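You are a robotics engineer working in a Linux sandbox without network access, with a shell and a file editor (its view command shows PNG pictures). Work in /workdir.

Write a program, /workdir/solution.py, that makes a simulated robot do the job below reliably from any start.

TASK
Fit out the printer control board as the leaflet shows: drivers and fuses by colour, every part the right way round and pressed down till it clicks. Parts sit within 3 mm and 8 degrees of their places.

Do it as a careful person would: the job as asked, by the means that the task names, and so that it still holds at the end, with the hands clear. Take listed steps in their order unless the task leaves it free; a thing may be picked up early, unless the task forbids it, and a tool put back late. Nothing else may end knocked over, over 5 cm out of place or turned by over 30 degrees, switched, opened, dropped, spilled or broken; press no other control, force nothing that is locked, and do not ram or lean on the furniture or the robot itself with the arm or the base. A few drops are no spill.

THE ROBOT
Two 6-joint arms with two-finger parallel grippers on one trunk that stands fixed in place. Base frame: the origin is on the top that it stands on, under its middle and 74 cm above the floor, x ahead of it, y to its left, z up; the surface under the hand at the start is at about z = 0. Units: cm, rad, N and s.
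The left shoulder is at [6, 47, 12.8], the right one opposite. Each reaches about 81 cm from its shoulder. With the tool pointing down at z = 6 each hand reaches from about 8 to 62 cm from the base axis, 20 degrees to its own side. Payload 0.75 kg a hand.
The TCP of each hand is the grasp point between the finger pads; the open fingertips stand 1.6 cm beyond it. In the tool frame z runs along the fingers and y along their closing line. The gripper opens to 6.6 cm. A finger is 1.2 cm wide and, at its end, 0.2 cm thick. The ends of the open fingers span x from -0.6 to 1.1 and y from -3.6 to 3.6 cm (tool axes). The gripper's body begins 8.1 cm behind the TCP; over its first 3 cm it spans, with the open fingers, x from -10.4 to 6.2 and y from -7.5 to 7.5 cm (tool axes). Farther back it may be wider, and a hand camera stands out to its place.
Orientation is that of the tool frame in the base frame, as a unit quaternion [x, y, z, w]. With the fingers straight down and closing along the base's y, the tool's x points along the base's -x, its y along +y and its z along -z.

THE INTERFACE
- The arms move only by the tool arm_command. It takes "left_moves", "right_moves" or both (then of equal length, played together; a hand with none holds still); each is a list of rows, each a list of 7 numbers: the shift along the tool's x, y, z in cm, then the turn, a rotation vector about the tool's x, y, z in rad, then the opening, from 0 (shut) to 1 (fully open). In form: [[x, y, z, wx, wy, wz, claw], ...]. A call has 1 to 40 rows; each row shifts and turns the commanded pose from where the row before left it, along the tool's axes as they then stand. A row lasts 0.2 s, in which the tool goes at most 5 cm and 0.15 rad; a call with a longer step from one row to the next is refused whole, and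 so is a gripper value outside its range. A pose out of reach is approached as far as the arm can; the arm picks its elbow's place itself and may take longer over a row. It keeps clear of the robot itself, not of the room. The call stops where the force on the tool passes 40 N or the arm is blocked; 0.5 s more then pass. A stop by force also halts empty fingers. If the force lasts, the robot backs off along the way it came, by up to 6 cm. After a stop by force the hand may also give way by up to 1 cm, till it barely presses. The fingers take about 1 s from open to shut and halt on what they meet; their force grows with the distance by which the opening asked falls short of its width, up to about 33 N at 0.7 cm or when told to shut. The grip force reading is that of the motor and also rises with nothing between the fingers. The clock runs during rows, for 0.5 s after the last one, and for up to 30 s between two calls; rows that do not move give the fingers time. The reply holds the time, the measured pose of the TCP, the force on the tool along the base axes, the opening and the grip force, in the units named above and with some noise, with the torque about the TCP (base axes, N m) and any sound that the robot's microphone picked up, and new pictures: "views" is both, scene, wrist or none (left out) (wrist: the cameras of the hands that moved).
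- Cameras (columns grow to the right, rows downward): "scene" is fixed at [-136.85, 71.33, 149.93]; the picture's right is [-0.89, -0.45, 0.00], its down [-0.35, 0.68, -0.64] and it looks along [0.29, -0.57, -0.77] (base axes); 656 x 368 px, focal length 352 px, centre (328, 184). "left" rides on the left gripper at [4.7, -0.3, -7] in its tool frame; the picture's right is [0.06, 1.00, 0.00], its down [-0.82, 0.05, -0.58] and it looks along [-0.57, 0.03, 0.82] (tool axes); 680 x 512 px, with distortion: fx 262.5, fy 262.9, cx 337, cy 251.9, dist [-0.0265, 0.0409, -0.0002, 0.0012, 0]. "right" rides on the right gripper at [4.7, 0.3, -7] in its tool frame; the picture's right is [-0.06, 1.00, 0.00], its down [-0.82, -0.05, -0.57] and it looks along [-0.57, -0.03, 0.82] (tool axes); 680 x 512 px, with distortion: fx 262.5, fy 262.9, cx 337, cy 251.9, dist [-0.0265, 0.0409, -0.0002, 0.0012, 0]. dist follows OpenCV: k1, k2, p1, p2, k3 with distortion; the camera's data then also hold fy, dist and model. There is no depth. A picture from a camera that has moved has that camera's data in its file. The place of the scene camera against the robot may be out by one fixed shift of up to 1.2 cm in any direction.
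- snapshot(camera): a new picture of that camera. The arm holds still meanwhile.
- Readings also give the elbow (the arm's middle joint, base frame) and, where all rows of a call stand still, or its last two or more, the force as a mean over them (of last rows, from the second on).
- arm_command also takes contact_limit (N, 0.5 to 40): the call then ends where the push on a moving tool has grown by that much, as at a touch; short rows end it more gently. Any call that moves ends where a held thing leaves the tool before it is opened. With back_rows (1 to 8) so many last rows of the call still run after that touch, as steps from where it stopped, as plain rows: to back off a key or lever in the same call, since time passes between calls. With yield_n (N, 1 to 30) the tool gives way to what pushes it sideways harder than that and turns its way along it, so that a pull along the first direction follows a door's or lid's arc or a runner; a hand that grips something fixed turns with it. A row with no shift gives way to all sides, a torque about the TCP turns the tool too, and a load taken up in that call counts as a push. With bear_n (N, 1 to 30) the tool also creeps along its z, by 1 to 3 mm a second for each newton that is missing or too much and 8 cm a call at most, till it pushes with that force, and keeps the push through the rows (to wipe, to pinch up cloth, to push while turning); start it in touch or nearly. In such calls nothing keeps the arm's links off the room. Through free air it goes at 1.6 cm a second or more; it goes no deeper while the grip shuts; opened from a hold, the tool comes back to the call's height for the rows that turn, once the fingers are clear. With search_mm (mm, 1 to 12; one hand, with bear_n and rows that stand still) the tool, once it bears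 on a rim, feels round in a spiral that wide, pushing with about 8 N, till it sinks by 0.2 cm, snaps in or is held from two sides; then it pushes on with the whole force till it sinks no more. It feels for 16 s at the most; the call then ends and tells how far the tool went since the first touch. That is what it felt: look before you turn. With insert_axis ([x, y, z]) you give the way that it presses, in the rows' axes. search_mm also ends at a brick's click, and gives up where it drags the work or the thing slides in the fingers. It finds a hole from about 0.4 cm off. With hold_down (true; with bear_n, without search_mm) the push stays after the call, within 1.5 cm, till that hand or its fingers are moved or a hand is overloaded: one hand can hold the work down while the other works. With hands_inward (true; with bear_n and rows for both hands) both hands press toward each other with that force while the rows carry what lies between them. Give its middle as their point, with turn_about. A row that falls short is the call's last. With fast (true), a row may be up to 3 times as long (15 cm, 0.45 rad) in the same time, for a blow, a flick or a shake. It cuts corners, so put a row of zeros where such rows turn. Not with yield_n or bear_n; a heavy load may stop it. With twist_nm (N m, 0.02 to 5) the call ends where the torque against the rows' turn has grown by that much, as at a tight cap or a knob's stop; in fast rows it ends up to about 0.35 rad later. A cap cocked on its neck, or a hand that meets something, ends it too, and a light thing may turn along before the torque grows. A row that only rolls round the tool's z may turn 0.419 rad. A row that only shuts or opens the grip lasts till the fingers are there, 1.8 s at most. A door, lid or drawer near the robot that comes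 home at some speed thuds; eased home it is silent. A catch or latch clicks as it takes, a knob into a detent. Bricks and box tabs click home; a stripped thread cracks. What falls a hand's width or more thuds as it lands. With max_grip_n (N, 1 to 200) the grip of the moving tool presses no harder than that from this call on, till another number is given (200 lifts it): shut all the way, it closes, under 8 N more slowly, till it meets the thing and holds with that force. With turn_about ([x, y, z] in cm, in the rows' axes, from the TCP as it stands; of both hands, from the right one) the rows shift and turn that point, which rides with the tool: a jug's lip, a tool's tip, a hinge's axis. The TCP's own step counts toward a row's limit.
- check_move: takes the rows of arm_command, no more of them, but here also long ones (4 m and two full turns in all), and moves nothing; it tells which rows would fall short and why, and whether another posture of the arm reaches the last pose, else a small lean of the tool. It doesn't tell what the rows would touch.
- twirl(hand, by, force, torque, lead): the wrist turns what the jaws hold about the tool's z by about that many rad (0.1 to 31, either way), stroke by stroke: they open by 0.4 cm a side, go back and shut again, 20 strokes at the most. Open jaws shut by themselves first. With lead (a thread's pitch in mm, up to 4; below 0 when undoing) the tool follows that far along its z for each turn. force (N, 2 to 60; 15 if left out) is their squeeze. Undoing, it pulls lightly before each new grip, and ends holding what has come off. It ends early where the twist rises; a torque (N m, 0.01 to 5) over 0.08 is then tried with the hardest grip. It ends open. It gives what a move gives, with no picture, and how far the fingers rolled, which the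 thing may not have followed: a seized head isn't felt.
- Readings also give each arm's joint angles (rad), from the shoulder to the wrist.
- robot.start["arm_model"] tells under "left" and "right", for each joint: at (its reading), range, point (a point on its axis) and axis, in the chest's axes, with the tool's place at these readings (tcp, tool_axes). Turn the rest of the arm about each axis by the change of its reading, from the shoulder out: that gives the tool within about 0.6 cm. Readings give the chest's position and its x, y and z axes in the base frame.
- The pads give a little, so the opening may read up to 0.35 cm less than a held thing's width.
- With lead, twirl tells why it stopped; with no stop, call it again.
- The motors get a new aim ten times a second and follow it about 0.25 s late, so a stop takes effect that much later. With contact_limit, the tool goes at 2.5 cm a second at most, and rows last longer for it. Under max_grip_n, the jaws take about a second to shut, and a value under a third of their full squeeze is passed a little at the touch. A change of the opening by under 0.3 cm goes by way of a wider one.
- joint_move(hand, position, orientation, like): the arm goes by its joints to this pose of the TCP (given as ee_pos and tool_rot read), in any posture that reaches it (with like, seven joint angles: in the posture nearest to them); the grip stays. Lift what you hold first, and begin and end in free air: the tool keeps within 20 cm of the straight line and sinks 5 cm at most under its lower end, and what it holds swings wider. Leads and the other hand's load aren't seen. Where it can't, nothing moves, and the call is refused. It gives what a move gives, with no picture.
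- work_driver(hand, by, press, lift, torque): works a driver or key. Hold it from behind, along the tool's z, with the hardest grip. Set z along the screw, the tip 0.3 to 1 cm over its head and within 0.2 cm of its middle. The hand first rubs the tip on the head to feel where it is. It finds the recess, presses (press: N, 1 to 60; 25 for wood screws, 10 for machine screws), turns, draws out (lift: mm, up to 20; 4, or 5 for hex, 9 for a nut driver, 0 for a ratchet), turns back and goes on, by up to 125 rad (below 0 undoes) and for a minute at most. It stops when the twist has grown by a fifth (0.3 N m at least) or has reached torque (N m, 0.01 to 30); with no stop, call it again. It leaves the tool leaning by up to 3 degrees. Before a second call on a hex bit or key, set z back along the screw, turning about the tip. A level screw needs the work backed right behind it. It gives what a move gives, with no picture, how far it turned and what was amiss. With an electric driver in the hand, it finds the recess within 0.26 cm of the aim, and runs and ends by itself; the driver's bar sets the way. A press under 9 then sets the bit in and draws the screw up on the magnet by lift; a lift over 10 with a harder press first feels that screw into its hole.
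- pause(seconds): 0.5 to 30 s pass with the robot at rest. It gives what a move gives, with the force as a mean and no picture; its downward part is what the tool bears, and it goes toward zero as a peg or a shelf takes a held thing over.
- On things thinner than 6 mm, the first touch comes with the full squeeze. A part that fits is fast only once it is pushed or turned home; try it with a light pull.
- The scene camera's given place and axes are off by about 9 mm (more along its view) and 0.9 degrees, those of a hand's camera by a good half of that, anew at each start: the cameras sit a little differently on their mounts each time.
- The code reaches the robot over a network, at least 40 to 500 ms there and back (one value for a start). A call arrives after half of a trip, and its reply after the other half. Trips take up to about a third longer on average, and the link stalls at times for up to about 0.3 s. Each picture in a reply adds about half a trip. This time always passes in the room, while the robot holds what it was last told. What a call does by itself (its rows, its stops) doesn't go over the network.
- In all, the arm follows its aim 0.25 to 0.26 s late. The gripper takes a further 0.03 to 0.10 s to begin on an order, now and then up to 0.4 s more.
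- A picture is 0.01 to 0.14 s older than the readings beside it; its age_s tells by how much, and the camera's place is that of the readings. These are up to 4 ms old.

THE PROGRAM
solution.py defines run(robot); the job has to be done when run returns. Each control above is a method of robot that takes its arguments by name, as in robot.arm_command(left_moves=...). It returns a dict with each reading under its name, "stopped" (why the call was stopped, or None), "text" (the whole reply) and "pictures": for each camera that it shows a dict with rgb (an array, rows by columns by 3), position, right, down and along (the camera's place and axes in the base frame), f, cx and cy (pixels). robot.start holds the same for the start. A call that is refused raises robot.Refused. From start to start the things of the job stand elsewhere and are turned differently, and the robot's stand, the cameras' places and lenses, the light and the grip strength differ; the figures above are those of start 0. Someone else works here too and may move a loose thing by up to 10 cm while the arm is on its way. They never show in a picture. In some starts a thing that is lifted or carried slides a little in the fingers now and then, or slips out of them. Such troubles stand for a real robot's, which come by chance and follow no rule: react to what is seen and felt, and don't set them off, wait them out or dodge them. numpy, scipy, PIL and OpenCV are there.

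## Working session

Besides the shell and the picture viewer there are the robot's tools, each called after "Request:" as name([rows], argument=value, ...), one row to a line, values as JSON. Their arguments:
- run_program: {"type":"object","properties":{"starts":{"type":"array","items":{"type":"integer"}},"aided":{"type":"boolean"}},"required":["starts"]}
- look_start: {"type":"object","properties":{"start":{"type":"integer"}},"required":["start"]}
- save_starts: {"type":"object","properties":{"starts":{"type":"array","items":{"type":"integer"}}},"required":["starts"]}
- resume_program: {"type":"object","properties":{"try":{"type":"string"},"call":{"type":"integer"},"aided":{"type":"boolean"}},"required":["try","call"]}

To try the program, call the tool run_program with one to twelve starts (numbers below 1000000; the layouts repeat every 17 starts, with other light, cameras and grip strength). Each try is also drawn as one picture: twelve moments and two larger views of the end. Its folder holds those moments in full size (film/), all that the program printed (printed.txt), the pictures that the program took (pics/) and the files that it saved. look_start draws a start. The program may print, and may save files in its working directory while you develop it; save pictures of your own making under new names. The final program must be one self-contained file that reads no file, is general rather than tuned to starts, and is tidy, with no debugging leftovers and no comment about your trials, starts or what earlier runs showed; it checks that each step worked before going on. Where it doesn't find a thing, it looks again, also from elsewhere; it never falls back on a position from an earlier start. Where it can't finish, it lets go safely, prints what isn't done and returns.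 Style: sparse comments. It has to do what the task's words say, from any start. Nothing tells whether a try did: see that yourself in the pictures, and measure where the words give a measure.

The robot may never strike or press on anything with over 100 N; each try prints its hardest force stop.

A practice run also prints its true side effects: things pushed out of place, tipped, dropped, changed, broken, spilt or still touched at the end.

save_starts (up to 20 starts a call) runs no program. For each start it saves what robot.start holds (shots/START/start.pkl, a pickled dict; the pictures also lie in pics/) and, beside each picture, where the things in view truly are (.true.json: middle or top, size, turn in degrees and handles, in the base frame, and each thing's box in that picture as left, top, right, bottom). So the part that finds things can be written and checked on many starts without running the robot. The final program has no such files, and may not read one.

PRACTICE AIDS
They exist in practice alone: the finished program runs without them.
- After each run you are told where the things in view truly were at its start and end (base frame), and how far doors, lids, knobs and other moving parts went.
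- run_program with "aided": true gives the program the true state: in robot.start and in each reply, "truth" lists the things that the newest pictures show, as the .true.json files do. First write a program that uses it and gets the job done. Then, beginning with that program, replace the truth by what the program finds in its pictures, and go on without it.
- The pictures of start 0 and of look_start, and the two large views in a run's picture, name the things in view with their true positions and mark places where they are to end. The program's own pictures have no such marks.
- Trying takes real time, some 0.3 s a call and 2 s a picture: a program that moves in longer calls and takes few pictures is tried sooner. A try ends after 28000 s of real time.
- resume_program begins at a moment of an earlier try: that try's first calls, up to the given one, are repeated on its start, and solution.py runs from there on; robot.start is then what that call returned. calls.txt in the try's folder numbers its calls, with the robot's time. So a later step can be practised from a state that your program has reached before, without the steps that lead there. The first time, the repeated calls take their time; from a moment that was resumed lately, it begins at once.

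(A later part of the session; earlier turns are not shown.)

Request:
run_program(starts=[52,53,54,55,56,57,58,59,60], aided=true)

```text
start 52: the program ran to its end; ended at 1421 s after 562 calls; force stops 0; side effects: none; picture: runs/033_start52/film.png
truly, at the start (base frame, cm): purple motor driver middle [30.5, 22.1, 1.2], turned -93.0 degrees; red motor driver middle [39.2, 16.2, 0.8], turned 68.0 degrees; yellow motor driver middle [38.0, 24.2, 1.2], turned 48.0 degrees; pink motor driver middle [21.4, 7.1, 1.3], turned 77.0 degrees; red fuse middle [22.4, -36.9, 0.3], turned -45.0 degrees; wide terminal plug middle [41.8, -19.2, 1.2], turned -138.0 degrees; narrow terminal plug middle [32.9, -31.0, 0.7], turned -144.0 degrees; relay middle [33.3, -10.2, 0.8], turned 42.0 degrees; radio module middle [29.6, -34.3, 0.8], turned -141.0 degrees; memory card middle [25.3, 22.5, 2.2], turned -93.0 degrees; memory stick middle [25.0, 17.1, 2.9], turned -93.0 degrees; heat sink middle [39.1, 4.2, 0.8], turned -123.0 degrees; driver holder middle [30.8, 19.6, 0.9], turned -93.0 degrees; fuse holder middle [26.8, -22.8, 0.7], turned -83.0 degrees; retaining cap middle [33.2, 30.5, 0.8], turned -90.0 degrees; idler gear middle [26.4, 32.5, 0.8], turned -90.0 degrees
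truly, at the end (base frame, cm): pink motor driver middle [27.1, -5.9, 2.0], turned -90.0 degrees; red fuse middle [19.9, -6.6, 2.4], turned 90.0 degrees; blue fuse middle [20.0, -9.1, 2.4], turned -90.0 degrees; relay middle [20.1, -11.9, 2.9], turned -90.0 degrees; radio module middle [27.3, -10.7, 2.3], turned -90.0 degrees; memory card middle [23.7, -10.4, 3.0], turned -90.0 degrees; heat sink middle [27.1, 0.7, 3.1], turned 90.0 degrees; heat sink middle [27.1, -2.6, 3.1], turned -90.0 degrees; heat sink middle [27.1, -5.9, 3.1], turned 90.0 degrees; spur gear middle [33.7, 37.5, 0.6], turned -90.0 degrees; retaining cap middle [33.2, 30.5, 0.8], turned -90.0 degrees; fuse holder middle [26.8, -22.8, 0.7], turned -83.0 degrees; spacer middle [38.4, 46.3, 1.2], turned -90.0 degrees; driver holder middle [30.7, 19.7, 0.9], turned -93.0 degrees; spacer middle [38.4, 51.5, 1.2], turned -90.0 degrees; bearing bridge middle [31.0, 55.3, 1.6], turned -90.0 degrees
23 board [23.2 -3.6 -89.8] 5
86 TROUBLE red driver it did not go in
274 FORCED yellow driver
284 lever 0.60 [-1.3 -2.9 0.7 -0.6 0.8 -33.8] [0.0 -0.9 9.8] 1.84 1.83
337 UNLATCHED 0
calls 563 pics 174 real 1883 cpu 259

start 53: the program ran to its end; ended at 1888 s after 727 calls; force stops 0; side effects: none; picture: runs/033_start53/film.png
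truly, at the start (base frame, cm): purple motor driver middle [24.4, 25.9, 0.6], turned 135.0 degrees; red motor driver middle [38.0, 2.2, 0.6], turned 167.0 degrees; yellow motor driver middle [38.5, 17.6, 0.6], turned 25.0 degrees; pink motor driver middle [26.3, 13.6, 1.2], turned -90.0 degrees; brown fuse middle [25.2, -17.1, 0.9], turned -69.0 degrees; blue fuse middle [25.3, -0.7, 1.7], turned 62.0 degrees; wide terminal plug middle [39.3, -2.1, 1.2], turned -51.0 degrees; relay middle [36.3, -7.2, 1.5], turned 19.0 degrees; radio module middle [26.0, -35.9, 0.8], turned 77.0 degrees; memory card middle [21.1, 18.6, 2.2], turned -90.0 degrees; memory stick middle [21.1, 13.2, 2.9], turned -90.0 degrees; heat sink middle [41.1, 11.2, 0.8], turned 42.0 degrees; heat sink middle [30.7, -32.3, 0.8], turned -65.0 degrees; heat sink middle [33.8, 3.7, 0.8], turned -112.0 degrees; leaflet middle [53.9, -13.8, 13.3], turned -88.0 degrees; fuse holder middle [29.2, -22.3, 0.7], turned -91.0 degrees
truly, at the end (base frame, cm): pink motor driver middle [27.1, -5.9, 2.0], turned -90.0 degrees; red fuse middle [19.9, -6.6, 2.4], turned 90.0 degrees; blue fuse middle [19.9, -9.1, 2.4], turned -90.0 degrees; relay middle [20.1, -11.9, 3.0], turned 90.0 degrees; radio module middle [27.3, -10.7, 2.2], turned -90.0 degrees; memory card middle [23.7, -10.4, 3.0], turned -90.0 degrees; heat sink middle [27.1, -5.9, 3.1], turned 90.0 degrees; heat sink middle [27.1, 0.7, 3.1], turned 91.0 degrees; heat sink middle [27.1, 4.0, 3.1], turned -90.0 degrees; heat sink middle [27.1, -2.6, 3.1], turned 90.0 degrees; idler gear middle [26.4, 32.5, 0.8], turned -90.0 degrees; spur gear middle [33.7, 37.5, 0.6], turned -90.0 degrees; large gear middle [19.2, 38.0, 0.8], turned -90.0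 degrees; retaining cap middle [33.2, 30.5, 0.8], turned -90.0 degrees; fuse holder middle [29.2, -22.2, 0.7], turned -91.0 degrees; spacer middle [38.4, 46.3, 1.2], turned -90.0 degrees
23 board [24.3 -3.3 -89.5] 5
44 STOP stopped in row 10 (right hand): the held thing left the tool; the commanded pose is now th [1.3 5.0 0.3]
45 TROUBLE blue fuse it is stuck
250 FORCED purple driver
259 lever 0.60 [-1.1 -0.1 -0.2 0.1 -0.1 29.9] [-1.9 7.7 6.0] 1.58 1.31
260 lever -0.60 [0.9 1.0 -1.2 -0.2 0.3 -30.0] [-1.9 2.2 8.4] 1.90 1.31
261 lever 0.60 [-2.3 3.5 -1.6 0.9 0.3 30.8] [1.1 1.7 7.4] 1.53 1.31
262 lever -0.60 [2.1 4.7 -1.8 0.6 0.4 -30.5] [-3.1 4.9 8.8] 1.77 1.31
263 lever 0 [-0.3 6.3 -1.8 1.1 0.5 0.5] [-0.7 1.7 11.3] 1.36 1.31
264 TROUBLE heat sink of the purple driver it is stuck
274 lever 0.60 [-0.2 -0.3 0.3 0.2 -0.3 28.9] [-0.5 3.7 5.8] 1.66 1.28
275 lever -0.60 [-0.2 -1.5 0.1 -0.6 0.2 -30.4] [-1.8 -0.3 6.0] 1.72 1.28
276 lever 0.60 [0.5 -2.0 0.3 -0.3 -0.4 30.4] [4.4 -5.8 5.8] 1.71 1.28
277 lever -0.60 [-1.1 -4.2 0.1 -1.0 -0.1 -31.2] [2.2 -7.6 7.5] 1.66 1.28
278 lever 0 [0.0 -3.4 0.4 -0.8 -0.3 -0.3] [-1.0 2.4 1.6] 1.26 1.28
279 TROUBLE heat sink of the purple driver it is stuck
289 lever 0.60 [-2.6 -2.8 -0.9 -3.9 -1.1 31.1] [2.3 -5.5 8.3] 2.16 1.79
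290 lever -0.60 [-12.5 6.5 -0.8 5.5 2.8 -34.0] [-9.3 11.8 18.1] 0.18 1.79
291 STOP stopped in row 2 (left hand): the held thing left the tool; the commanded pose is now the  [0.8 0.7 2.5]
292 lever 0.60 [-13.6 8.9 -0.5 5.9 3.2 -33.6] [1.1 -3.0 -0.1] 0.00 1.79
293 lever -0.60 [-13.3 6.9 0.1 5.5 2.9 -34.1] [-9.4 10.8 17.3] 0.00 1.79
294 lever 0 [-14.5 0.0 0.3 0.7 1.0 -1.1] [-9.0 11.3 11.9] 0.00 1.79
295 TROUBLE heat sink of the purple driver it is stuck
304 lever 0.60 [2.1 0.8 -1.5 4.4 0.4 31.3] [3.3 -0.4 8.3] 2.20 1.84
305 lever -0.60 [0.7 -0.6 -1.2 -4.6 -0.7 -30.8] [4.3 -9.0 5.1] 1.90 1.84
358 UNLATCHED 0
394 AGAIN yellow driver
402 lever 0.60 [3.4 -2.3 0.0 -0.6 -0.1 -31.5] [2.5 -0.3 12.9] 2.11 1.79
403 lever -0.60 [4.0 2.0 1.2 1.0 -1.0 31.9] [4.3 8.3 4.2] 1.88 1.79
404 STOP stopped in row 11 (right hand): the held thing left the tool; the commanded pose is now th [-2.0 -4.7 1.3]
405 lever 0.60 [13.5 -10.5 0.4 -1.3 -0.1 -33.8] [-1.1 -2.2 -1.2] 0.00 1.79
406 lever -0.60 [1.9 -5.5 -2.6 -0.5 0.2 33.7] [-3.3 -7.0 3.3] 0.00 1.79
407 lever 0 [2.1 -4.4 -3.6 -0.6 0.2 0.4] [0.1 -1.6 3.7] 0.00 1.79
408 TROUBLE heat sink of the yellow driver it is stuck
calls 728 pics 213 real 2460 cpu 253

start 54: the program ran to its end; ended at 885 s after 291 calls; force stops 0; side effects: none; picture: runs/033_start54/film.png
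truly, at the start (base frame, cm): purple motor driver middle [25.8, 19.8, 0.6], turned -11.0 degrees; red motor driver middle [28.9, 10.5, 1.2], turned -109.0 degrees; yellow motor driver middle [33.3, 16.6, 1.0], turned 29.0 degrees; pink motor driver middle [24.8, 4.9, 0.6], turned 103.0 degrees; red fuse middle [18.2, -29.7, 0.6], turned 0.0 degrees; wide terminal plug middle [31.5, -5.2, 1.4], turned 164.0 degrees; relay middle [35.3, -37.4, 1.5], turned 151.0 degrees; radio module middle [43.2, -20.2, 0.8], turned -126.0 degrees; memory stick middle [21.1, 8.2, 2.9], turned -90.0 degrees; heat sink middle [42.1, 14.6, 0.8], turned -5.0 degrees; heat sink middle [36.2, -8.9, 0.8], turned -165.0 degrees; heat sink middle [35.2, -0.3, 0.8], turned -120.0 degrees; heat sink middle [44.5, -30.9, 0.8], turned -77.0 degrees; driver holder middle [26.7, 11.0, 0.9], turned -90.0 degrees; retaining cap middle [33.2, 25.5, 0.8], turned -90.0 degrees; fuse holder middle [26.7, -28.3, 0.7], turned -90.0 degrees
truly, at the end (base frame, cm): purple motor driver middle [29.8, -2.1, 2.0], turned -117.0 degrees; red motor driver middle [27.1, -4.3, 2.0], turned -90.0 degrees; yellow motor driver middle [27.1, -7.6, 2.0], turned -89.0 degrees; pink motor driver middle [27.1, -10.9, 2.0], turned -90.0 degrees; brown fuse middle [7.8, -29.0, 0.3], turned -50.0 degrees; red fuse middle [18.2, -29.7, 0.6], turned 0.0 degrees; blue fuse middle [12.5, -17.2, 0.3], turned -6.0 degrees; wide terminal plug middle [31.8, -4.1, 0.9], turned 151.0 degrees; narrow terminal plug middle [13.4, -3.9, 0.8], turned 14.0 degrees; relay middle [35.3, -37.4, 1.5], turned 151.0 degrees; memory card middle [21.1, 13.7, 2.2], turned -90.0 degrees; memory stick middle [21.1, 8.2, 2.9], turned -90.0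 degrees; heat sink middle [29.8, -2.1, 3.1], turned -118.0 degrees; heat sink middle [27.1, -4.3, 3.1], turned -89.0 degrees; fuse holder middle [26.7, -28.3, 0.7], turned -90.0 degrees; small gear middle [25.7, 34.5, 0.8], turned -90.0 degrees
23 board [24.3 -8.8 -90.2] 6
165 FORCED purple driver
173 lever 0.60 [1.9 -2.1 -0.8 0.2 -0.2 -31.5] [5.4 9.1 7.0] 2.14 1.80
174 lever -0.60 [4.0 2.4 -0.4 0.5 -0.7 31.0] [-0.8 -2.8 2.6] 2.07 1.80
175 lever 0.60 [4.1 -3.1 -0.4 0.3 0.0 -31.9] [3.8 3.8 5.5] 2.07 1.80
176 lever -0.60 [7.1 3.2 0.2 0.9 -1.0 30.0] [3.4 5.6 3.8] 1.84 1.80
216 TROUBLE purple driver not found
290 TROUBLE purple driver not found
291 UNLATCHED -1
Traceback (most recent call last):
  File "solution.py", line 2291, in run
    job(Recorder(robot))
    ~~~^^^^^^^^^^^^^^^^^
  File "solution.py", line 2245, in run
    fitter.work()
    ~~~~~~~~~~~^^
  File "solution.py", line 2239, in work
    extra(self, part)  # DEV
    ~~~~~^^^^^^^^^^^^
  File "solution.py", line 2341, in extra
    if not F.parts[4+k].fitted: raise RuntimeError('spoilt')
                                ^^^^^^^^^^^^^^^^^^^^^^^^^^^^
RuntimeError: spoilt

calls 292 pics 133 real 1401 cpu 270

start 55: the program ran to its end; ended at 2254 s after 736 calls; force stops 0; side effects: none; picture: runs/033_start55/film.png
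truly, at the start (base frame, cm): red motor driver middle [41.1, 0.1, 0.6], turned 87.0 degrees; yellow motor driver middle [36.2, 25.2, 0.6], turned 41.0 degrees; pink motor driver middle [31.3, 13.6, 1.2], turned -90.0 degrees; wide terminal plug middle [41.5, -11.2, 1.2], turned 60.0 degrees; narrow terminal plug middle [36.1, -35.0, 1.2], turned 5.0 degrees; radio module middle [27.6, -17.1, 0.8], turned -87.0 degrees; memory card middle [26.1, 18.6, 2.2], turned -90.0 degrees; memory stick middle [26.1, 13.2, 2.9], turned -90.0 degrees; heat sink middle [43.1, 22.0, 0.8], turned -41.0 degrees; heat sink middle [44.3, 13.1, 0.8], turned 82.0 degrees; driver holder middle [31.7, 16.0, 0.9], turned -90.0 degrees; retaining cap middle [38.2, 30.5, 0.8], turned -90.0 degrees; idler gear middle [31.4, 32.5, 0.8], turned -90.0 degrees; leaflet middle [57.2, -14.1, 13.3], turned -99.0 degrees; fuse holder middle [31.7, -23.3, 0.7], turned -90.0 degrees; spur gear middle [38.7, 37.5, 0.6], turned -90.0 degrees
truly, at the end (base frame, cm): red motor driver middle [32.1, 0.7, 2.0], turned -90.0 degrees; yellow motor driver middle [32.1, -2.6, 2.0], turned -90.0 degrees; pink motor driver middle [32.1, -5.9, 2.0], turned -90.0 degrees; brown fuse middle [24.9, -4.1, 2.4], turned 90.0 degrees; red fuse middle [24.9, -6.6, 2.4], turned 90.0 degrees; blue fuse middle [24.9, -9.1, 2.4], turned 90.0 degrees; wide terminal plug middle [24.7, 3.7, 2.7], turned -90.0 degrees; narrow terminal plug middle [24.7, -0.7, 2.7], turned -90.0 degrees; relay middle [25.1, -11.9, 3.0], turned 90.0 degrees; radio module middle [32.3, -10.7, 2.2], turned -90.0 degrees; memory card middle [30.4, -11.6, 2.2], turned -91.0 degrees; memory stick middle [28.4, 4.1, 3.7], turned -91.0 degrees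; heat sink middle [32.1, -2.6, 3.1], turned -90.0 degrees; heat sink middle [32.1, -5.9, 3.1], turned -90.0 degrees; heat sink middle [32.1, 4.0, 3.1], turned 89.0 degrees; heat sink middle [32.1, 0.7, 3.1], turned 90.0 degrees
23 board [28.8 -3.7 -90.0] 6
158 FORCED purple driver
166 lever 0.60 [1.0 1.3 -0.7 -3.4 -0.1 29.4] [4.7 -4.8 11.1] 2.02 1.84
167 lever -0.60 [-3.9 2.4 -1.2 4.2 0.8 -31.1] [-3.6 4.2 8.7] 2.22 1.84
168 lever 0.60 [-3.0 -1.3 -1.5 -3.7 0.1 30.6] [-3.5 7.0 4.7] 2.01 1.84
169 STOP stopped in row 11 (left hand): the held thing left the tool; the commanded pose is now the [-3.6 7.7 -0.9]
170 lever -0.60 [-5.7 4.3 -2.3 5.1 1.1 -34.1] [0.5 -0.9 -2.7] 0.00 1.84
171 lever 0 [-4.8 0.3 -2.4 0.3 0.4 -0.2] [-1.1 1.5 5.9] 0.00 1.84
172 TROUBLE heat sink of the purple driver it is stuck
244 UNLATCHED 0
304 TROUBLE heat sink of the pink driver not found
548 TROUBLE card it did not go in
593 TROUBLE card not found
603 TROUBLE card it has moved
644 TROUBLE card not found
685 TROUBLE card not found
692 TROUBLE card no grasp
734 TROUBLE card not found
Not fitted: the card (not found)
calls 737 pics 356 real 2809 cpu 394

start 56: the program ran to its end; ended at 2513 s after 1050 calls; force stops 1, the hardest at 40 N; side effects: none; picture: runs/033_start56/film.png
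truly, at the start (base frame, cm): purple motor driver middle [26.0, 18.4, 1.2], turned -49.0 degrees; yellow motor driver middle [43.7, 16.8, 0.6], turned -1.0 degrees; pink motor driver middle [30.3, 9.8, 0.6], turned 20.0 degrees; blue fuse middle [26.7, -9.6, 1.7], turned 115.0 degrees; wide terminal plug middle [45.9, -22.6, 1.2], turned -45.0 degrees; narrow terminal plug middle [26.8, -38.3, 1.2], turned -48.0 degrees; relay middle [22.7, -6.1, 2.1], turned 167.0 degrees; radio module middle [28.7, 0.6, 1.5], turned -30.0 degrees; memory card middle [19.3, 20.0, 2.2], turned -86.0 degrees; memory stick middle [19.7, 14.6, 2.9], turned -86.0 degrees; heat sink middle [45.6, -7.4, 0.8], turned -71.0 degrees; heat sink middle [42.0, 2.2, 0.8], turned -11.0 degrees; heat sink middle [38.6, -6.4, 0.8], turned -19.0 degrees; fuse holder middle [31.7, -23.3, 0.7], turned -90.0 degrees; driver holder middle [25.1, 17.8, 0.9], turned -86.0 degrees; drive yoke middle [24.7, 29.8, 1.2], turned -90.0 degrees
truly, at the end (base frame, cm): purple motor driver middle [32.1, 4.0, 2.0], turned -90.0 degrees; red motor driver middle [32.1, 0.7, 2.0], turned -90.0 degrees; yellow motor driver middle [32.1, -2.6, 2.0], turned -90.0 degrees; pink motor driver middle [32.1, -5.9, 2.0], turned -90.0 degrees; brown fuse middle [24.9, -4.1, 2.4], turned -90.0 degrees; red fuse middle [24.9, -6.6, 2.5], turned 90.0 degrees; blue fuse middle [24.9, -9.1, 2.4], turned -89.0 degrees; relay middle [25.1, -11.9, 2.9], turned 90.0 degrees; radio module middle [32.3, -10.7, 2.2], turned -90.0 degrees; memory card middle [28.7, -10.4, 3.0], turned -90.0 degrees; memory stick middle [28.4, 4.2, 3.7], turned -90.0 degrees; heat sink middle [31.7, -6.0, 3.4], turned -90.0 degrees; heat sink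 middle [49.0, 8.3, 0.8], turned -16.0 degrees; heat sink middle [32.1, 4.0, 3.1], turned -90.0 degrees; heat sink middle [32.1, -2.6, 3.1], turned -89.0 degrees; idler gear middle [31.4, 32.5, 0.8], turned -90.0 degrees
23 board [28.7 -3.1 -88.7] 6
42 STOP stopped in row 4 (left hand): the force on the tool passed its limit at 40 N (the readings [-0.6 1.9 0.0]
43 TROUBLE radio it is stuck
63 STOP stopped in row 3 (left hand): the arm was blocked; the commanded pose is now the measured  [-2.2 3.5 0.6]
64 TROUBLE radio it is stuck
358 FORCED red driver
364 TROUBLE heat sink of the red driver it has moved
373 lever 0.60 [-3.5 -1.8 -0.2 -0.3 -0.3 31.5] [4.2 -7.2 6.6] 2.07 1.79
374 lever -0.60 [-5.6 2.9 -0.1 0.6 1.2 -31.8] [-6.9 11.3 13.2] 1.92 1.79
375 STOP stopped in row 11 (left hand): the held thing left the tool; the commanded pose is now the [3.9 -7.6 1.6]
376 lever 0.60 [-13.0 -9.0 2.2 -0.8 0.3 26.1] [5.6 -11.8 0.6] 0.03 1.79
377 lever -0.60 [-13.2 -7.0 -0.5 -0.5 0.7 -35.1] [-6.9 6.2 5.4] 0.03 1.79
378 lever 0 [-11.0 -3.6 -2.0 0.1 0.7 -1.2] [-3.5 1.2 4.4] 0.03 1.79
379 TROUBLE heat sink of the red driver it is stuck
389 lever 0.60 [-2.0 2.0 -1.6 0.7 0.2 33.8] [-1.5 3.6 4.4] 1.30 1.30
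493 UNLATCHED 1
493 AGAIN red driver
502 lever 0.60 [0.2 1.2 -0.7 0.2 3.7 29.0] [4.9 -3.4 8.6] 1.65 1.28
503 lever -0.60 [0.3 1.3 -1.1 0.0 -3.4 -28.8] [1.1 -4.6 10.6] 1.65 1.28
504 lever 0.60 [-0.1 2.0 -1.5 0.3 3.7 29.0] [-0.1 3.5 4.7] 1.66 1.28
505 lever -0.60 [0.1 1.6 -1.7 0.1 -3.4 -29.1] [-7.1 10.0 6.4] 1.67 1.28
506 lever 0 [-0.4 1.4 -2.3 0.2 0.1 -0.2] [-2.4 4.0 3.7] 1.32 1.28
507 TROUBLE heat sink of the red driver it is stuck
516 lever 0.60 [2.8 2.0 -0.7 -3.4 0.1 32.2] [4.5 -7.5 12.2] 2.05 1.82
517 lever -0.60 [-4.9 -3.1 0.1 3.4 -0.2 -34.4] [0.3 -1.9 4.1] 1.81 1.82
608 TROUBLE heat sink of the pink driver not found
Not fitted: the heat sink of the red driver (it is stuck)
Not fitted: the heat sink of the pink driver (not found)
calls 1051 pics 296 real 2972 cpu 322

start 57: the program ran to its end; ended at 1443 s after 575 calls; force stops 0; side effects: none; picture: runs/033_start57/film.png
truly, at the start (base frame, cm): purple motor driver middle [34.0, 7.1, 1.2], turned -132.0 degrees; red motor driver middle [39.9, -8.7, 0.6], turned -142.0 degrees; yellow motor driver middle [37.5, 11.8, 1.2], turned 91.0 degrees; pink motor driver middle [29.5, 2.9, 0.8], turned -122.0 degrees; brown fuse middle [21.5, -37.8, 0.3], turned -165.0 degrees; red fuse middle [37.0, -42.7, 0.3], turned -92.0 degrees; wide terminal plug middle [44.0, -23.8, 1.2], turned -1.0 degrees; narrow terminal plug middle [45.0, -6.9, 1.2], turned 59.0 degrees; relay middle [41.1, -15.4, 1.5], turned -53.0 degrees; radio module middle [31.1, -20.9, 0.8], turned -126.0 degrees; memory card middle [26.5, 14.7, 2.2], turned -92.0 degrees; memory stick middle [26.3, 9.3, 2.9], turned -92.0 degrees; heat sink middle [43.5, 8.9, 0.8], turned 14.0 degrees; driver holder middle [32.0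, 11.9, 0.9], turned -92.0 degrees; retaining cap middle [38.2, 25.5, 0.8], turned -90.0 degrees; drive yoke middle [24.7, 24.8, 1.2], turned -90.0 degrees
truly, at the end (base frame, cm): purple motor driver middle [32.1, -1.0, 2.0], turned -90.0 degrees; red motor driver middle [32.1, -4.3, 2.0], turned -90.0 degrees; yellow motor driver middle [32.1, -7.6, 2.0], turned -90.0 degrees; pink motor driver middle [32.1, -10.9, 2.0], turned -90.0 degrees; relay middle [25.1, -16.9, 2.9], turned 90.0 degrees; radio module middle [32.3, -15.7, 2.2], turned -90.0 degrees; memory card middle [28.7, -15.6, 3.0], turned -89.0 degrees; memory stick middle [28.4, -0.9, 3.7], turned -90.0 degrees; heat sink middle [32.1, -1.0, 3.1], turned -90.0 degrees; heat sink middle [32.1, -10.9, 3.1], turned -90.0 degrees; heat sink middle [32.1, -4.3, 3.1], turned -90.0 degrees; heat sink middle [32.1, -7.6, 3.1], turned 90.0 degrees; large gear middle [24.2, 33.0, 0.8], turned -90.0 degrees; small gear middle [30.7, 34.5, 0.8], turned -90.0 degrees; idler gear middle [31.4, 27.5, 0.8], turned -90.0 degrees; fuse holder middle [31.7, -28.3, 0.7], turned -90.0 degrees
23 board [28.8 -8.2 -89.8] 6
138 TROUBLE pink driver it did not go in
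284 FORCED yellow driver
293 lever 0.60 [-3.8 1.8 0.0 0.2 0.2 -31.3] [2.0 4.2 6.9] 2.11 1.79
294 lever -0.60 [-5.4 -2.4 -2.0 -0.5 0.9 31.5] [-4.3 -2.9 12.2] 1.96 1.79
295 lever 0.60 [-8.8 3.2 -1.8 0.1 0.4 -29.7] [-2.4 -1.5 2.2] 1.83 1.79
296 STOP stopped in row 2 (right hand): the held thing left the tool; the commanded pose is now the [-4.6 -8.6 -2.0]
298 TROUBLE heat sink of the yellow driver it slipped out
309 lever 0.60 [-0.7 -2.9 -0.8 -0.1 -0.0 -33.6] [0.0 0.0 9.1] 1.32 1.32
359 UNLATCHED 0
calls 576 pics 192 real 1943 cpu 238

start 58: the program ran to its end; ended at 1432 s after 411 calls; force stops 3, the hardest at 51 N; side effects: none; picture: runs/033_start58/film.png
truly, at the start (base frame, cm): red motor driver middle [24.2, 13.8, 0.9], turned -127.0 degrees; yellow motor driver middle [36.9, 24.8, 0.6], turned 24.0 degrees; wide terminal plug middle [5.8, -11.3, 1.2], turned 140.0 degrees; narrow terminal plug middle [38.6, -33.6, 1.2], turned 129.0 degrees; relay middle [30.1, -35.0, 1.5], turned 165.0 degrees; heat sink middle [38.8, 2.6, 0.8], turned -33.0 degrees; heat sink middle [41.1, -15.3, 0.8], turned 77.0 degrees; heat sink middle [40.6, -3.0, 0.8], turned -168.0 degrees; heat sink middle [41.1, -25.5, 0.8], turned 58.0 degrees; leaflet middle [55.5, -8.7, 13.3], turned -93.0 degrees; fuse holder middle [26.7, -23.3, 0.7], turned -90.0 degrees; retaining cap middle [33.2, 30.5, 0.8], turned -90.0 degrees; driver holder middle [17.1, 18.9, 0.9], turned -110.0 degrees; idler gear middle [26.4, 32.5, 0.8], turned -90.0 degrees; drive yoke middle [19.7, 29.8, 1.2], turned -90.0 degrees; spur gear middle [33.7, 37.5, 0.6], turned -90.0 degrees
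truly, at the end (base frame, cm): purple motor driver middle [27.1, 4.0, 2.0], turned -90.0 degrees; red motor driver middle [34.7, -8.4, 0.6], turned -90.0 degrees; yellow motor driver middle [27.1, -2.6, 2.0], turned -90.0 degrees; pink motor driver middle [27.1, -5.9, 2.0], turned -90.0 degrees; brown fuse middle [15.6, -15.3, 0.3], turned 19.0 degrees; red fuse middle [14.7, -25.9, 0.3], turned 70.0 degrees; blue fuse middle [12.2, 3.6, 0.3], turned 34.0 degrees; wide terminal plug middle [5.8, -11.3, 1.2], turned 140.0 degrees; relay middle [30.1, -35.0, 1.5], turned 165.0 degrees; radio module middle [14.1, -1.6, 0.8], turned 87.0 degrees; heat sink middle [34.7, -8.4, 1.6], turned 94.0 degrees; heat sink middle [27.1, -2.6, 3.1], turned 90.0 degrees; heat sink middle [27.1, 4.0, 3.1], turned -90.0 degrees; fuse holder middle [26.7, -23.3, 0.7], turned -90.0 degrees; bearing bridge middle [31.0, 55.3, 1.6], turned -90.0 degrees; driver holder middle [17.1, 18.8, 0.9], turned -110.0 degrees
23 board [23.7 -3.7 -89.7] 6
138 TROUBLE heat sink of the purple driver it has moved
220 FORCED red driver
229 lever 0.60 [-3.5 -2.1 -0.3 -0.6 -0.1 31.4] [0.4 -3.8 5.4] 2.16 1.84
230 lever -0.60 [-6.7 1.7 -0.5 0.7 0.8 -32.2] [-1.6 0.2 14.3] 2.01 1.84
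231 lever 0.60 [-9.9 -5.7 0.4 -0.8 0.3 30.3] [2.5 -12.2 7.1] 1.21 1.84
232 STOP stopped in row 1 (left hand): the held thing left the tool; the commanded pose is now the  [-1.8 2.5 -0.4]
233 lever -0.60 [-15.1 -9.7 1.7 -1.3 0.6 31.8] [0.8 -0.7 -1.8] 0.00 1.84
234 lever 0 [-10.0 -4.7 -1.7 -0.4 0.2 -0.7] [-2.3 -1.9 3.6] 0.00 1.84
235 TROUBLE heat sink of the red driver it is stuck
245 lever 0.60 [1.4 0.5 -1.6 0.2 0.3 33.9] [0.2 1.1 4.9] 1.30 1.30
285 TROUBLE red driver it did not go in
332 TROUBLE red driver not found
343 STOP stopped in row 2 (right hand): the force on the tool passed its limit at 41 N (the reading [-0.3 -1.4 1.9]
345 TROUBLE red driver the grip was wrong
352 TROUBLE red driver it has moved
363 STOP stopped in row 2 (right hand): the force on the tool passed its limit at 51 N (the reading [-1.0 -1.1 1.5]
365 TROUBLE red driver the grip was wrong
371 TROUBLE red driver it has moved
384 STOP stopped in row 2 (right hand): the force on the tool passed its limit at 40 N (the reading [3.9 0.8 1.2]
386 TROUBLE red driver the grip was wrong
398 TROUBLE red driver the grip was wrong
410 TROUBLE red driver the grip was wrong
411 UNLATCHED -1
Traceback (most recent call last):
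  File "solution.py", line 2291, in run
    job(Recorder(robot))
    ~~~^^^^^^^^^^^^^^^^^
  File "solution.py", line 2245, in run
    fitter.work()
    ~~~~~~~~~~~^^
  File "solution.py", line 2239, in work
    extra(self, part)  # DEV
    ~~~~~^^^^^^^^^^^^
  File "solution.py", line 2341, in extra
    if not F.parts[4+k].fitted: raise RuntimeError('spoilt')
                                ^^^^^^^^^^^^^^^^^^^^^^^^^^^^
RuntimeError: spoilt

calls 412 pics 162 real 1940 cpu 316

start 59: the program ran to its end; ended at 2065 s after 722 calls; force stops 0; side effects: none; picture: runs/033_start59/film.png
truly, at the start (base frame, cm): purple motor driver middle [38.2, 25.2, 0.6], turned 172.0 degrees; red motor driver middle [42.2, 7.1, 0.6], turned 105.0 degrees; yellow motor driver middle [39.6, 13.4, 0.6], turned -68.0 degrees; pink motor driver middle [27.0, 8.8, 0.6], turned 109.0 degrees; brown fuse middle [27.2, -2.7, 1.7], turned -88.0 degrees; wide terminal plug middle [22.7, -17.3, 1.2], turned -178.0 degrees; narrow terminal plug middle [34.0, -6.3, 1.2], turned -47.0 degrees; relay middle [36.5, 3.3, 1.5], turned -52.0 degrees; radio module middle [36.9, -14.5, 0.8], turned -78.0 degrees; memory card middle [21.1, 18.6, 2.2], turned -90.0 degrees; memory stick middle [21.1, 13.2, 2.9], turned -90.0 degrees; heat sink middle [32.6, -2.6, 0.8], turned 158.0 degrees; heat sink middle [39.7, -23.6, 0.8], turned -33.0 degrees; leaflet middle [56.0, 3.6, 13.3], turned -86.0 degrees; fuse holder middle [26.7, -23.3, 0.7], turned -90.0 degrees; driver holder middle [26.7, 16.0, 0.9], turned -90.0 degrees
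truly, at the end (base frame, cm): purple motor driver middle [27.1, 4.0, 2.0], turned -89.0 degrees; red motor driver middle [27.1, 0.7, 2.0], turned -90.0 degrees; yellow motor driver middle [27.1, -2.6, 2.0], turned -89.0 degrees; pink motor driver middle [27.1, -5.9, 2.0], turned -90.0 degrees; brown fuse middle [19.9, -4.1, 2.4], turned -91.0 degrees; red fuse middle [19.9, -6.6, 2.4], turned 90.0 degrees; blue fuse middle [19.9, -9.1, 2.4], turned -90.0 degrees; relay middle [20.1, -11.9, 3.1], turned 91.0 degrees; radio module middle [27.3, -10.7, 2.2], turned -90.0 degrees; memory card middle [23.7, -10.4, 3.0], turned -90.0 degrees; memory stick middle [23.4, 4.1, 3.7], turned -89.0 degrees; heat sink middle [27.1, 0.7, 3.1], turned -90.0 degrees; heat sink middle [27.1, -2.6, 3.1], turned -90.0 degrees; heat sink middle [27.1, 4.0, 3.1], turned -90.0 degrees; heat sink middle [27.1, -5.9, 3.1], turned -90.0 degrees; idler gear middle [26.4, 32.5, 0.8], turned -90.0 degrees
23 board [24.5 -3.7 -89.8] 6
96 TROUBLE red driver the grip was wrong
107 STOP stopped in row 8 (left hand): the held thing left the tool; the commanded pose is now the  [-7.5 9.5 -2.4]
108 TROUBLE red driver stopped in row 8 (left hand): the held thing left the tool; 
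271 FORCED purple driver
280 lever 0.60 [-1.2 -1.5 -0.7 -0.0 -0.2 30.6] [-1.6 2.1 7.2] 2.08 1.82
281 lever -0.60 [-2.9 1.6 -1.6 0.2 0.7 -30.9] [-5.4 6.4 3.5] 1.95 1.82
282 lever 0.60 [-4.4 -2.9 -2.4 0.1 0.1 31.2] [0.1 -0.8 6.8] 2.02 1.82
283 lever -0.60 [-7.4 3.3 -2.5 0.6 1.3 -29.8] [-1.5 -3.7 11.4] 1.94 1.82
284 lever 0 [-10.7 -1.2 -2.1 0.3 0.7 -1.3] [-5.3 5.3 6.7] 1.79 1.82
285 TROUBLE heat sink of the purple driver it is stuck
295 lever 0.60 [0.7 0.2 1.1 0.1 -0.4 34.0] [1.1 -0.2 7.7] 1.30 1.30
334 UNLATCHED 0
359 AGAIN yellow driver
368 lever 0.60 [3.2 -2.4 -0.9 -0.6 0.0 -31.7] [2.7 -1.4 10.4] 2.09 1.84
369 lever -0.60 [-0.1 0.7 -1.0 0.3 -0.5 34.0] [0.3 1.3 3.6] 0.00 1.84
370 STOP stopped in row 1 (right hand): the held thing left the tool; the commanded pose is now the [-0.7 -2.8 -0.7]
371 lever 0.60 [-0.7 -0.6 -1.0 0.0 -0.2 33.9] [0.6 2.8 -1.5] 0.00 1.84
372 lever -0.60 [-1.2 -0.9 -2.0 0.0 -0.2 34.0] [-0.4 -1.0 3.2] 0.00 1.84
373 lever 0 [-0.3 -1.2 -2.0 -0.2 0.2 0.5] [-0.8 1.3 6.0] 0.00 1.84
374 TROUBLE heat sink of the yellow driver it is stuck
461 TROUBLE heat sink of the pink driver not found
calls 723 pics 248 real 2600 cpu 378

start 60: the program ran to its end; ended at 1528 s after 621 calls; force stops 0; side effects: none; picture: runs/033_start60/film.png
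truly, at the start (base frame, cm): purple motor driver middle [28.1, 16.3, 1.2], turned 96.0 degrees; red motor driver middle [32.0, 11.0, 1.2], turned 136.0 degrees; yellow motor driver middle [28.9, 24.8, 0.6], turned -129.0 degrees; pink motor driver middle [22.2, 8.9, 0.6], turned 140.0 degrees; wide terminal plug middle [26.8, -39.7, 1.2], turned -132.0 degrees; relay middle [39.4, -34.8, 1.5], turned 14.0 degrees; radio module middle [33.5, -10.0, 0.8], turned -76.0 degrees; heat sink middle [39.8, -6.6, 0.8], turned 83.0 degrees; heat sink middle [36.1, 2.7, 0.8], turned -97.0 degrees; driver holder middle [26.7, 16.0, 0.9], turned -90.0 degrees; fuse holder middle [26.7, -23.3, 0.7], turned -90.0 degrees; leaflet middle [53.5, 4.4, 13.3], turned -86.0 degrees; retaining cap middle [33.2, 30.5, 0.8], turned -90.0 degrees; idler gear middle [26.4, 32.5, 0.8], turned -90.0 degrees; spur gear middle [33.7, 37.5, 0.6], turned -90.0 degrees; small gear middle [25.7, 39.5, 0.8], turned -90.0 degrees
truly, at the end (base frame, cm): purple motor driver middle [27.1, 4.0, 2.0], turned -90.0 degrees; red motor driver middle [27.1, 0.7, 2.0], turned -90.0 degrees; yellow motor driver middle [27.1, -2.6, 2.0], turned -90.0 degrees; pink motor driver middle [27.1, -5.9, 2.0], turned -90.0 degrees; red fuse middle [19.9, -6.6, 2.4], turned 88.0 degrees; blue fuse middle [19.9, -9.1, 2.4], turned 91.0 degrees; relay middle [20.1, -11.9, 2.9], turned 90.0 degrees; radio module middle [27.3, -10.7, 2.2], turned -90.0 degrees; memory card middle [23.7, -10.4, 3.0], turned -90.0 degrees; memory stick middle [23.4, 4.1, 3.7], turned -90.0 degrees; heat sink middle [27.1, 4.0, 3.1], turned -90.0 degrees; heat sink middle [27.1, -5.9, 3.1], turned 90.0 degrees; heat sink middle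 [27.1, 0.7, 3.1], turned -90.0 degrees; heat sink middle [27.1, -2.6, 3.1], turned 90.0 degrees; idler gear middle [26.4, 32.5, 0.8], turned -90.0 degrees; small gear middle [25.7, 39.5, 0.8], turned -90.0 degrees
23 board [23.8 -3.4 -89.2] 5
65 TROUBLE red driver it did not go in
202 FORCED purple driver
213 lever 0.60 [-3.6 -0.3 -0.7 0.2 0.4 31.8] [2.5 -7.4 8.5] 2.14 1.87
214 lever -0.60 [-7.4 3.9 -1.1 0.7 1.0 -31.7] [-6.7 9.5 14.1] 1.94 1.87
217 STOP stopped in row 6 (left hand): the held thing left the tool; the commanded pose is now the  [9.8 -18.6 0.2]
218 TROUBLE heat sink of the purple driver stopped in row 6 (left hand): the held thing left the tool; 
308 UNLATCHED 0
416 TROUBLE brown fuse it did not go in
calls 622 pics 195 real 2103 cpu 276
```

```bash
cd /workdir && ls && ls runs | tail -20 && df -h . | tail -1 && wc -l src/*
```

```text
data
dev
pics
py
runs
shots
solution.py
src
start0
tmp
031_start57
031_start58
031_start59
031_start60
031_start62
032_start47
032_start50
032_start51
032_start53
032_start54
032_start55
033_start52
033_start53
033_start54
033_start55
033_start56
033_start57
033_start58
033_start59
033_start60
/dev/vda        252G   11G   71G  14% /
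   179 src/a_geom.py
   164 src/b_models.py
   207 src/c_fit.py
   288 src/d_arm.py
    91 src/e_board.py
    83 src/f_space.py
   285 src/g_scene.py
   204 src/h_plan.py
   295 src/i_bench.py
   456 src/j_job.py
  2252 total
```

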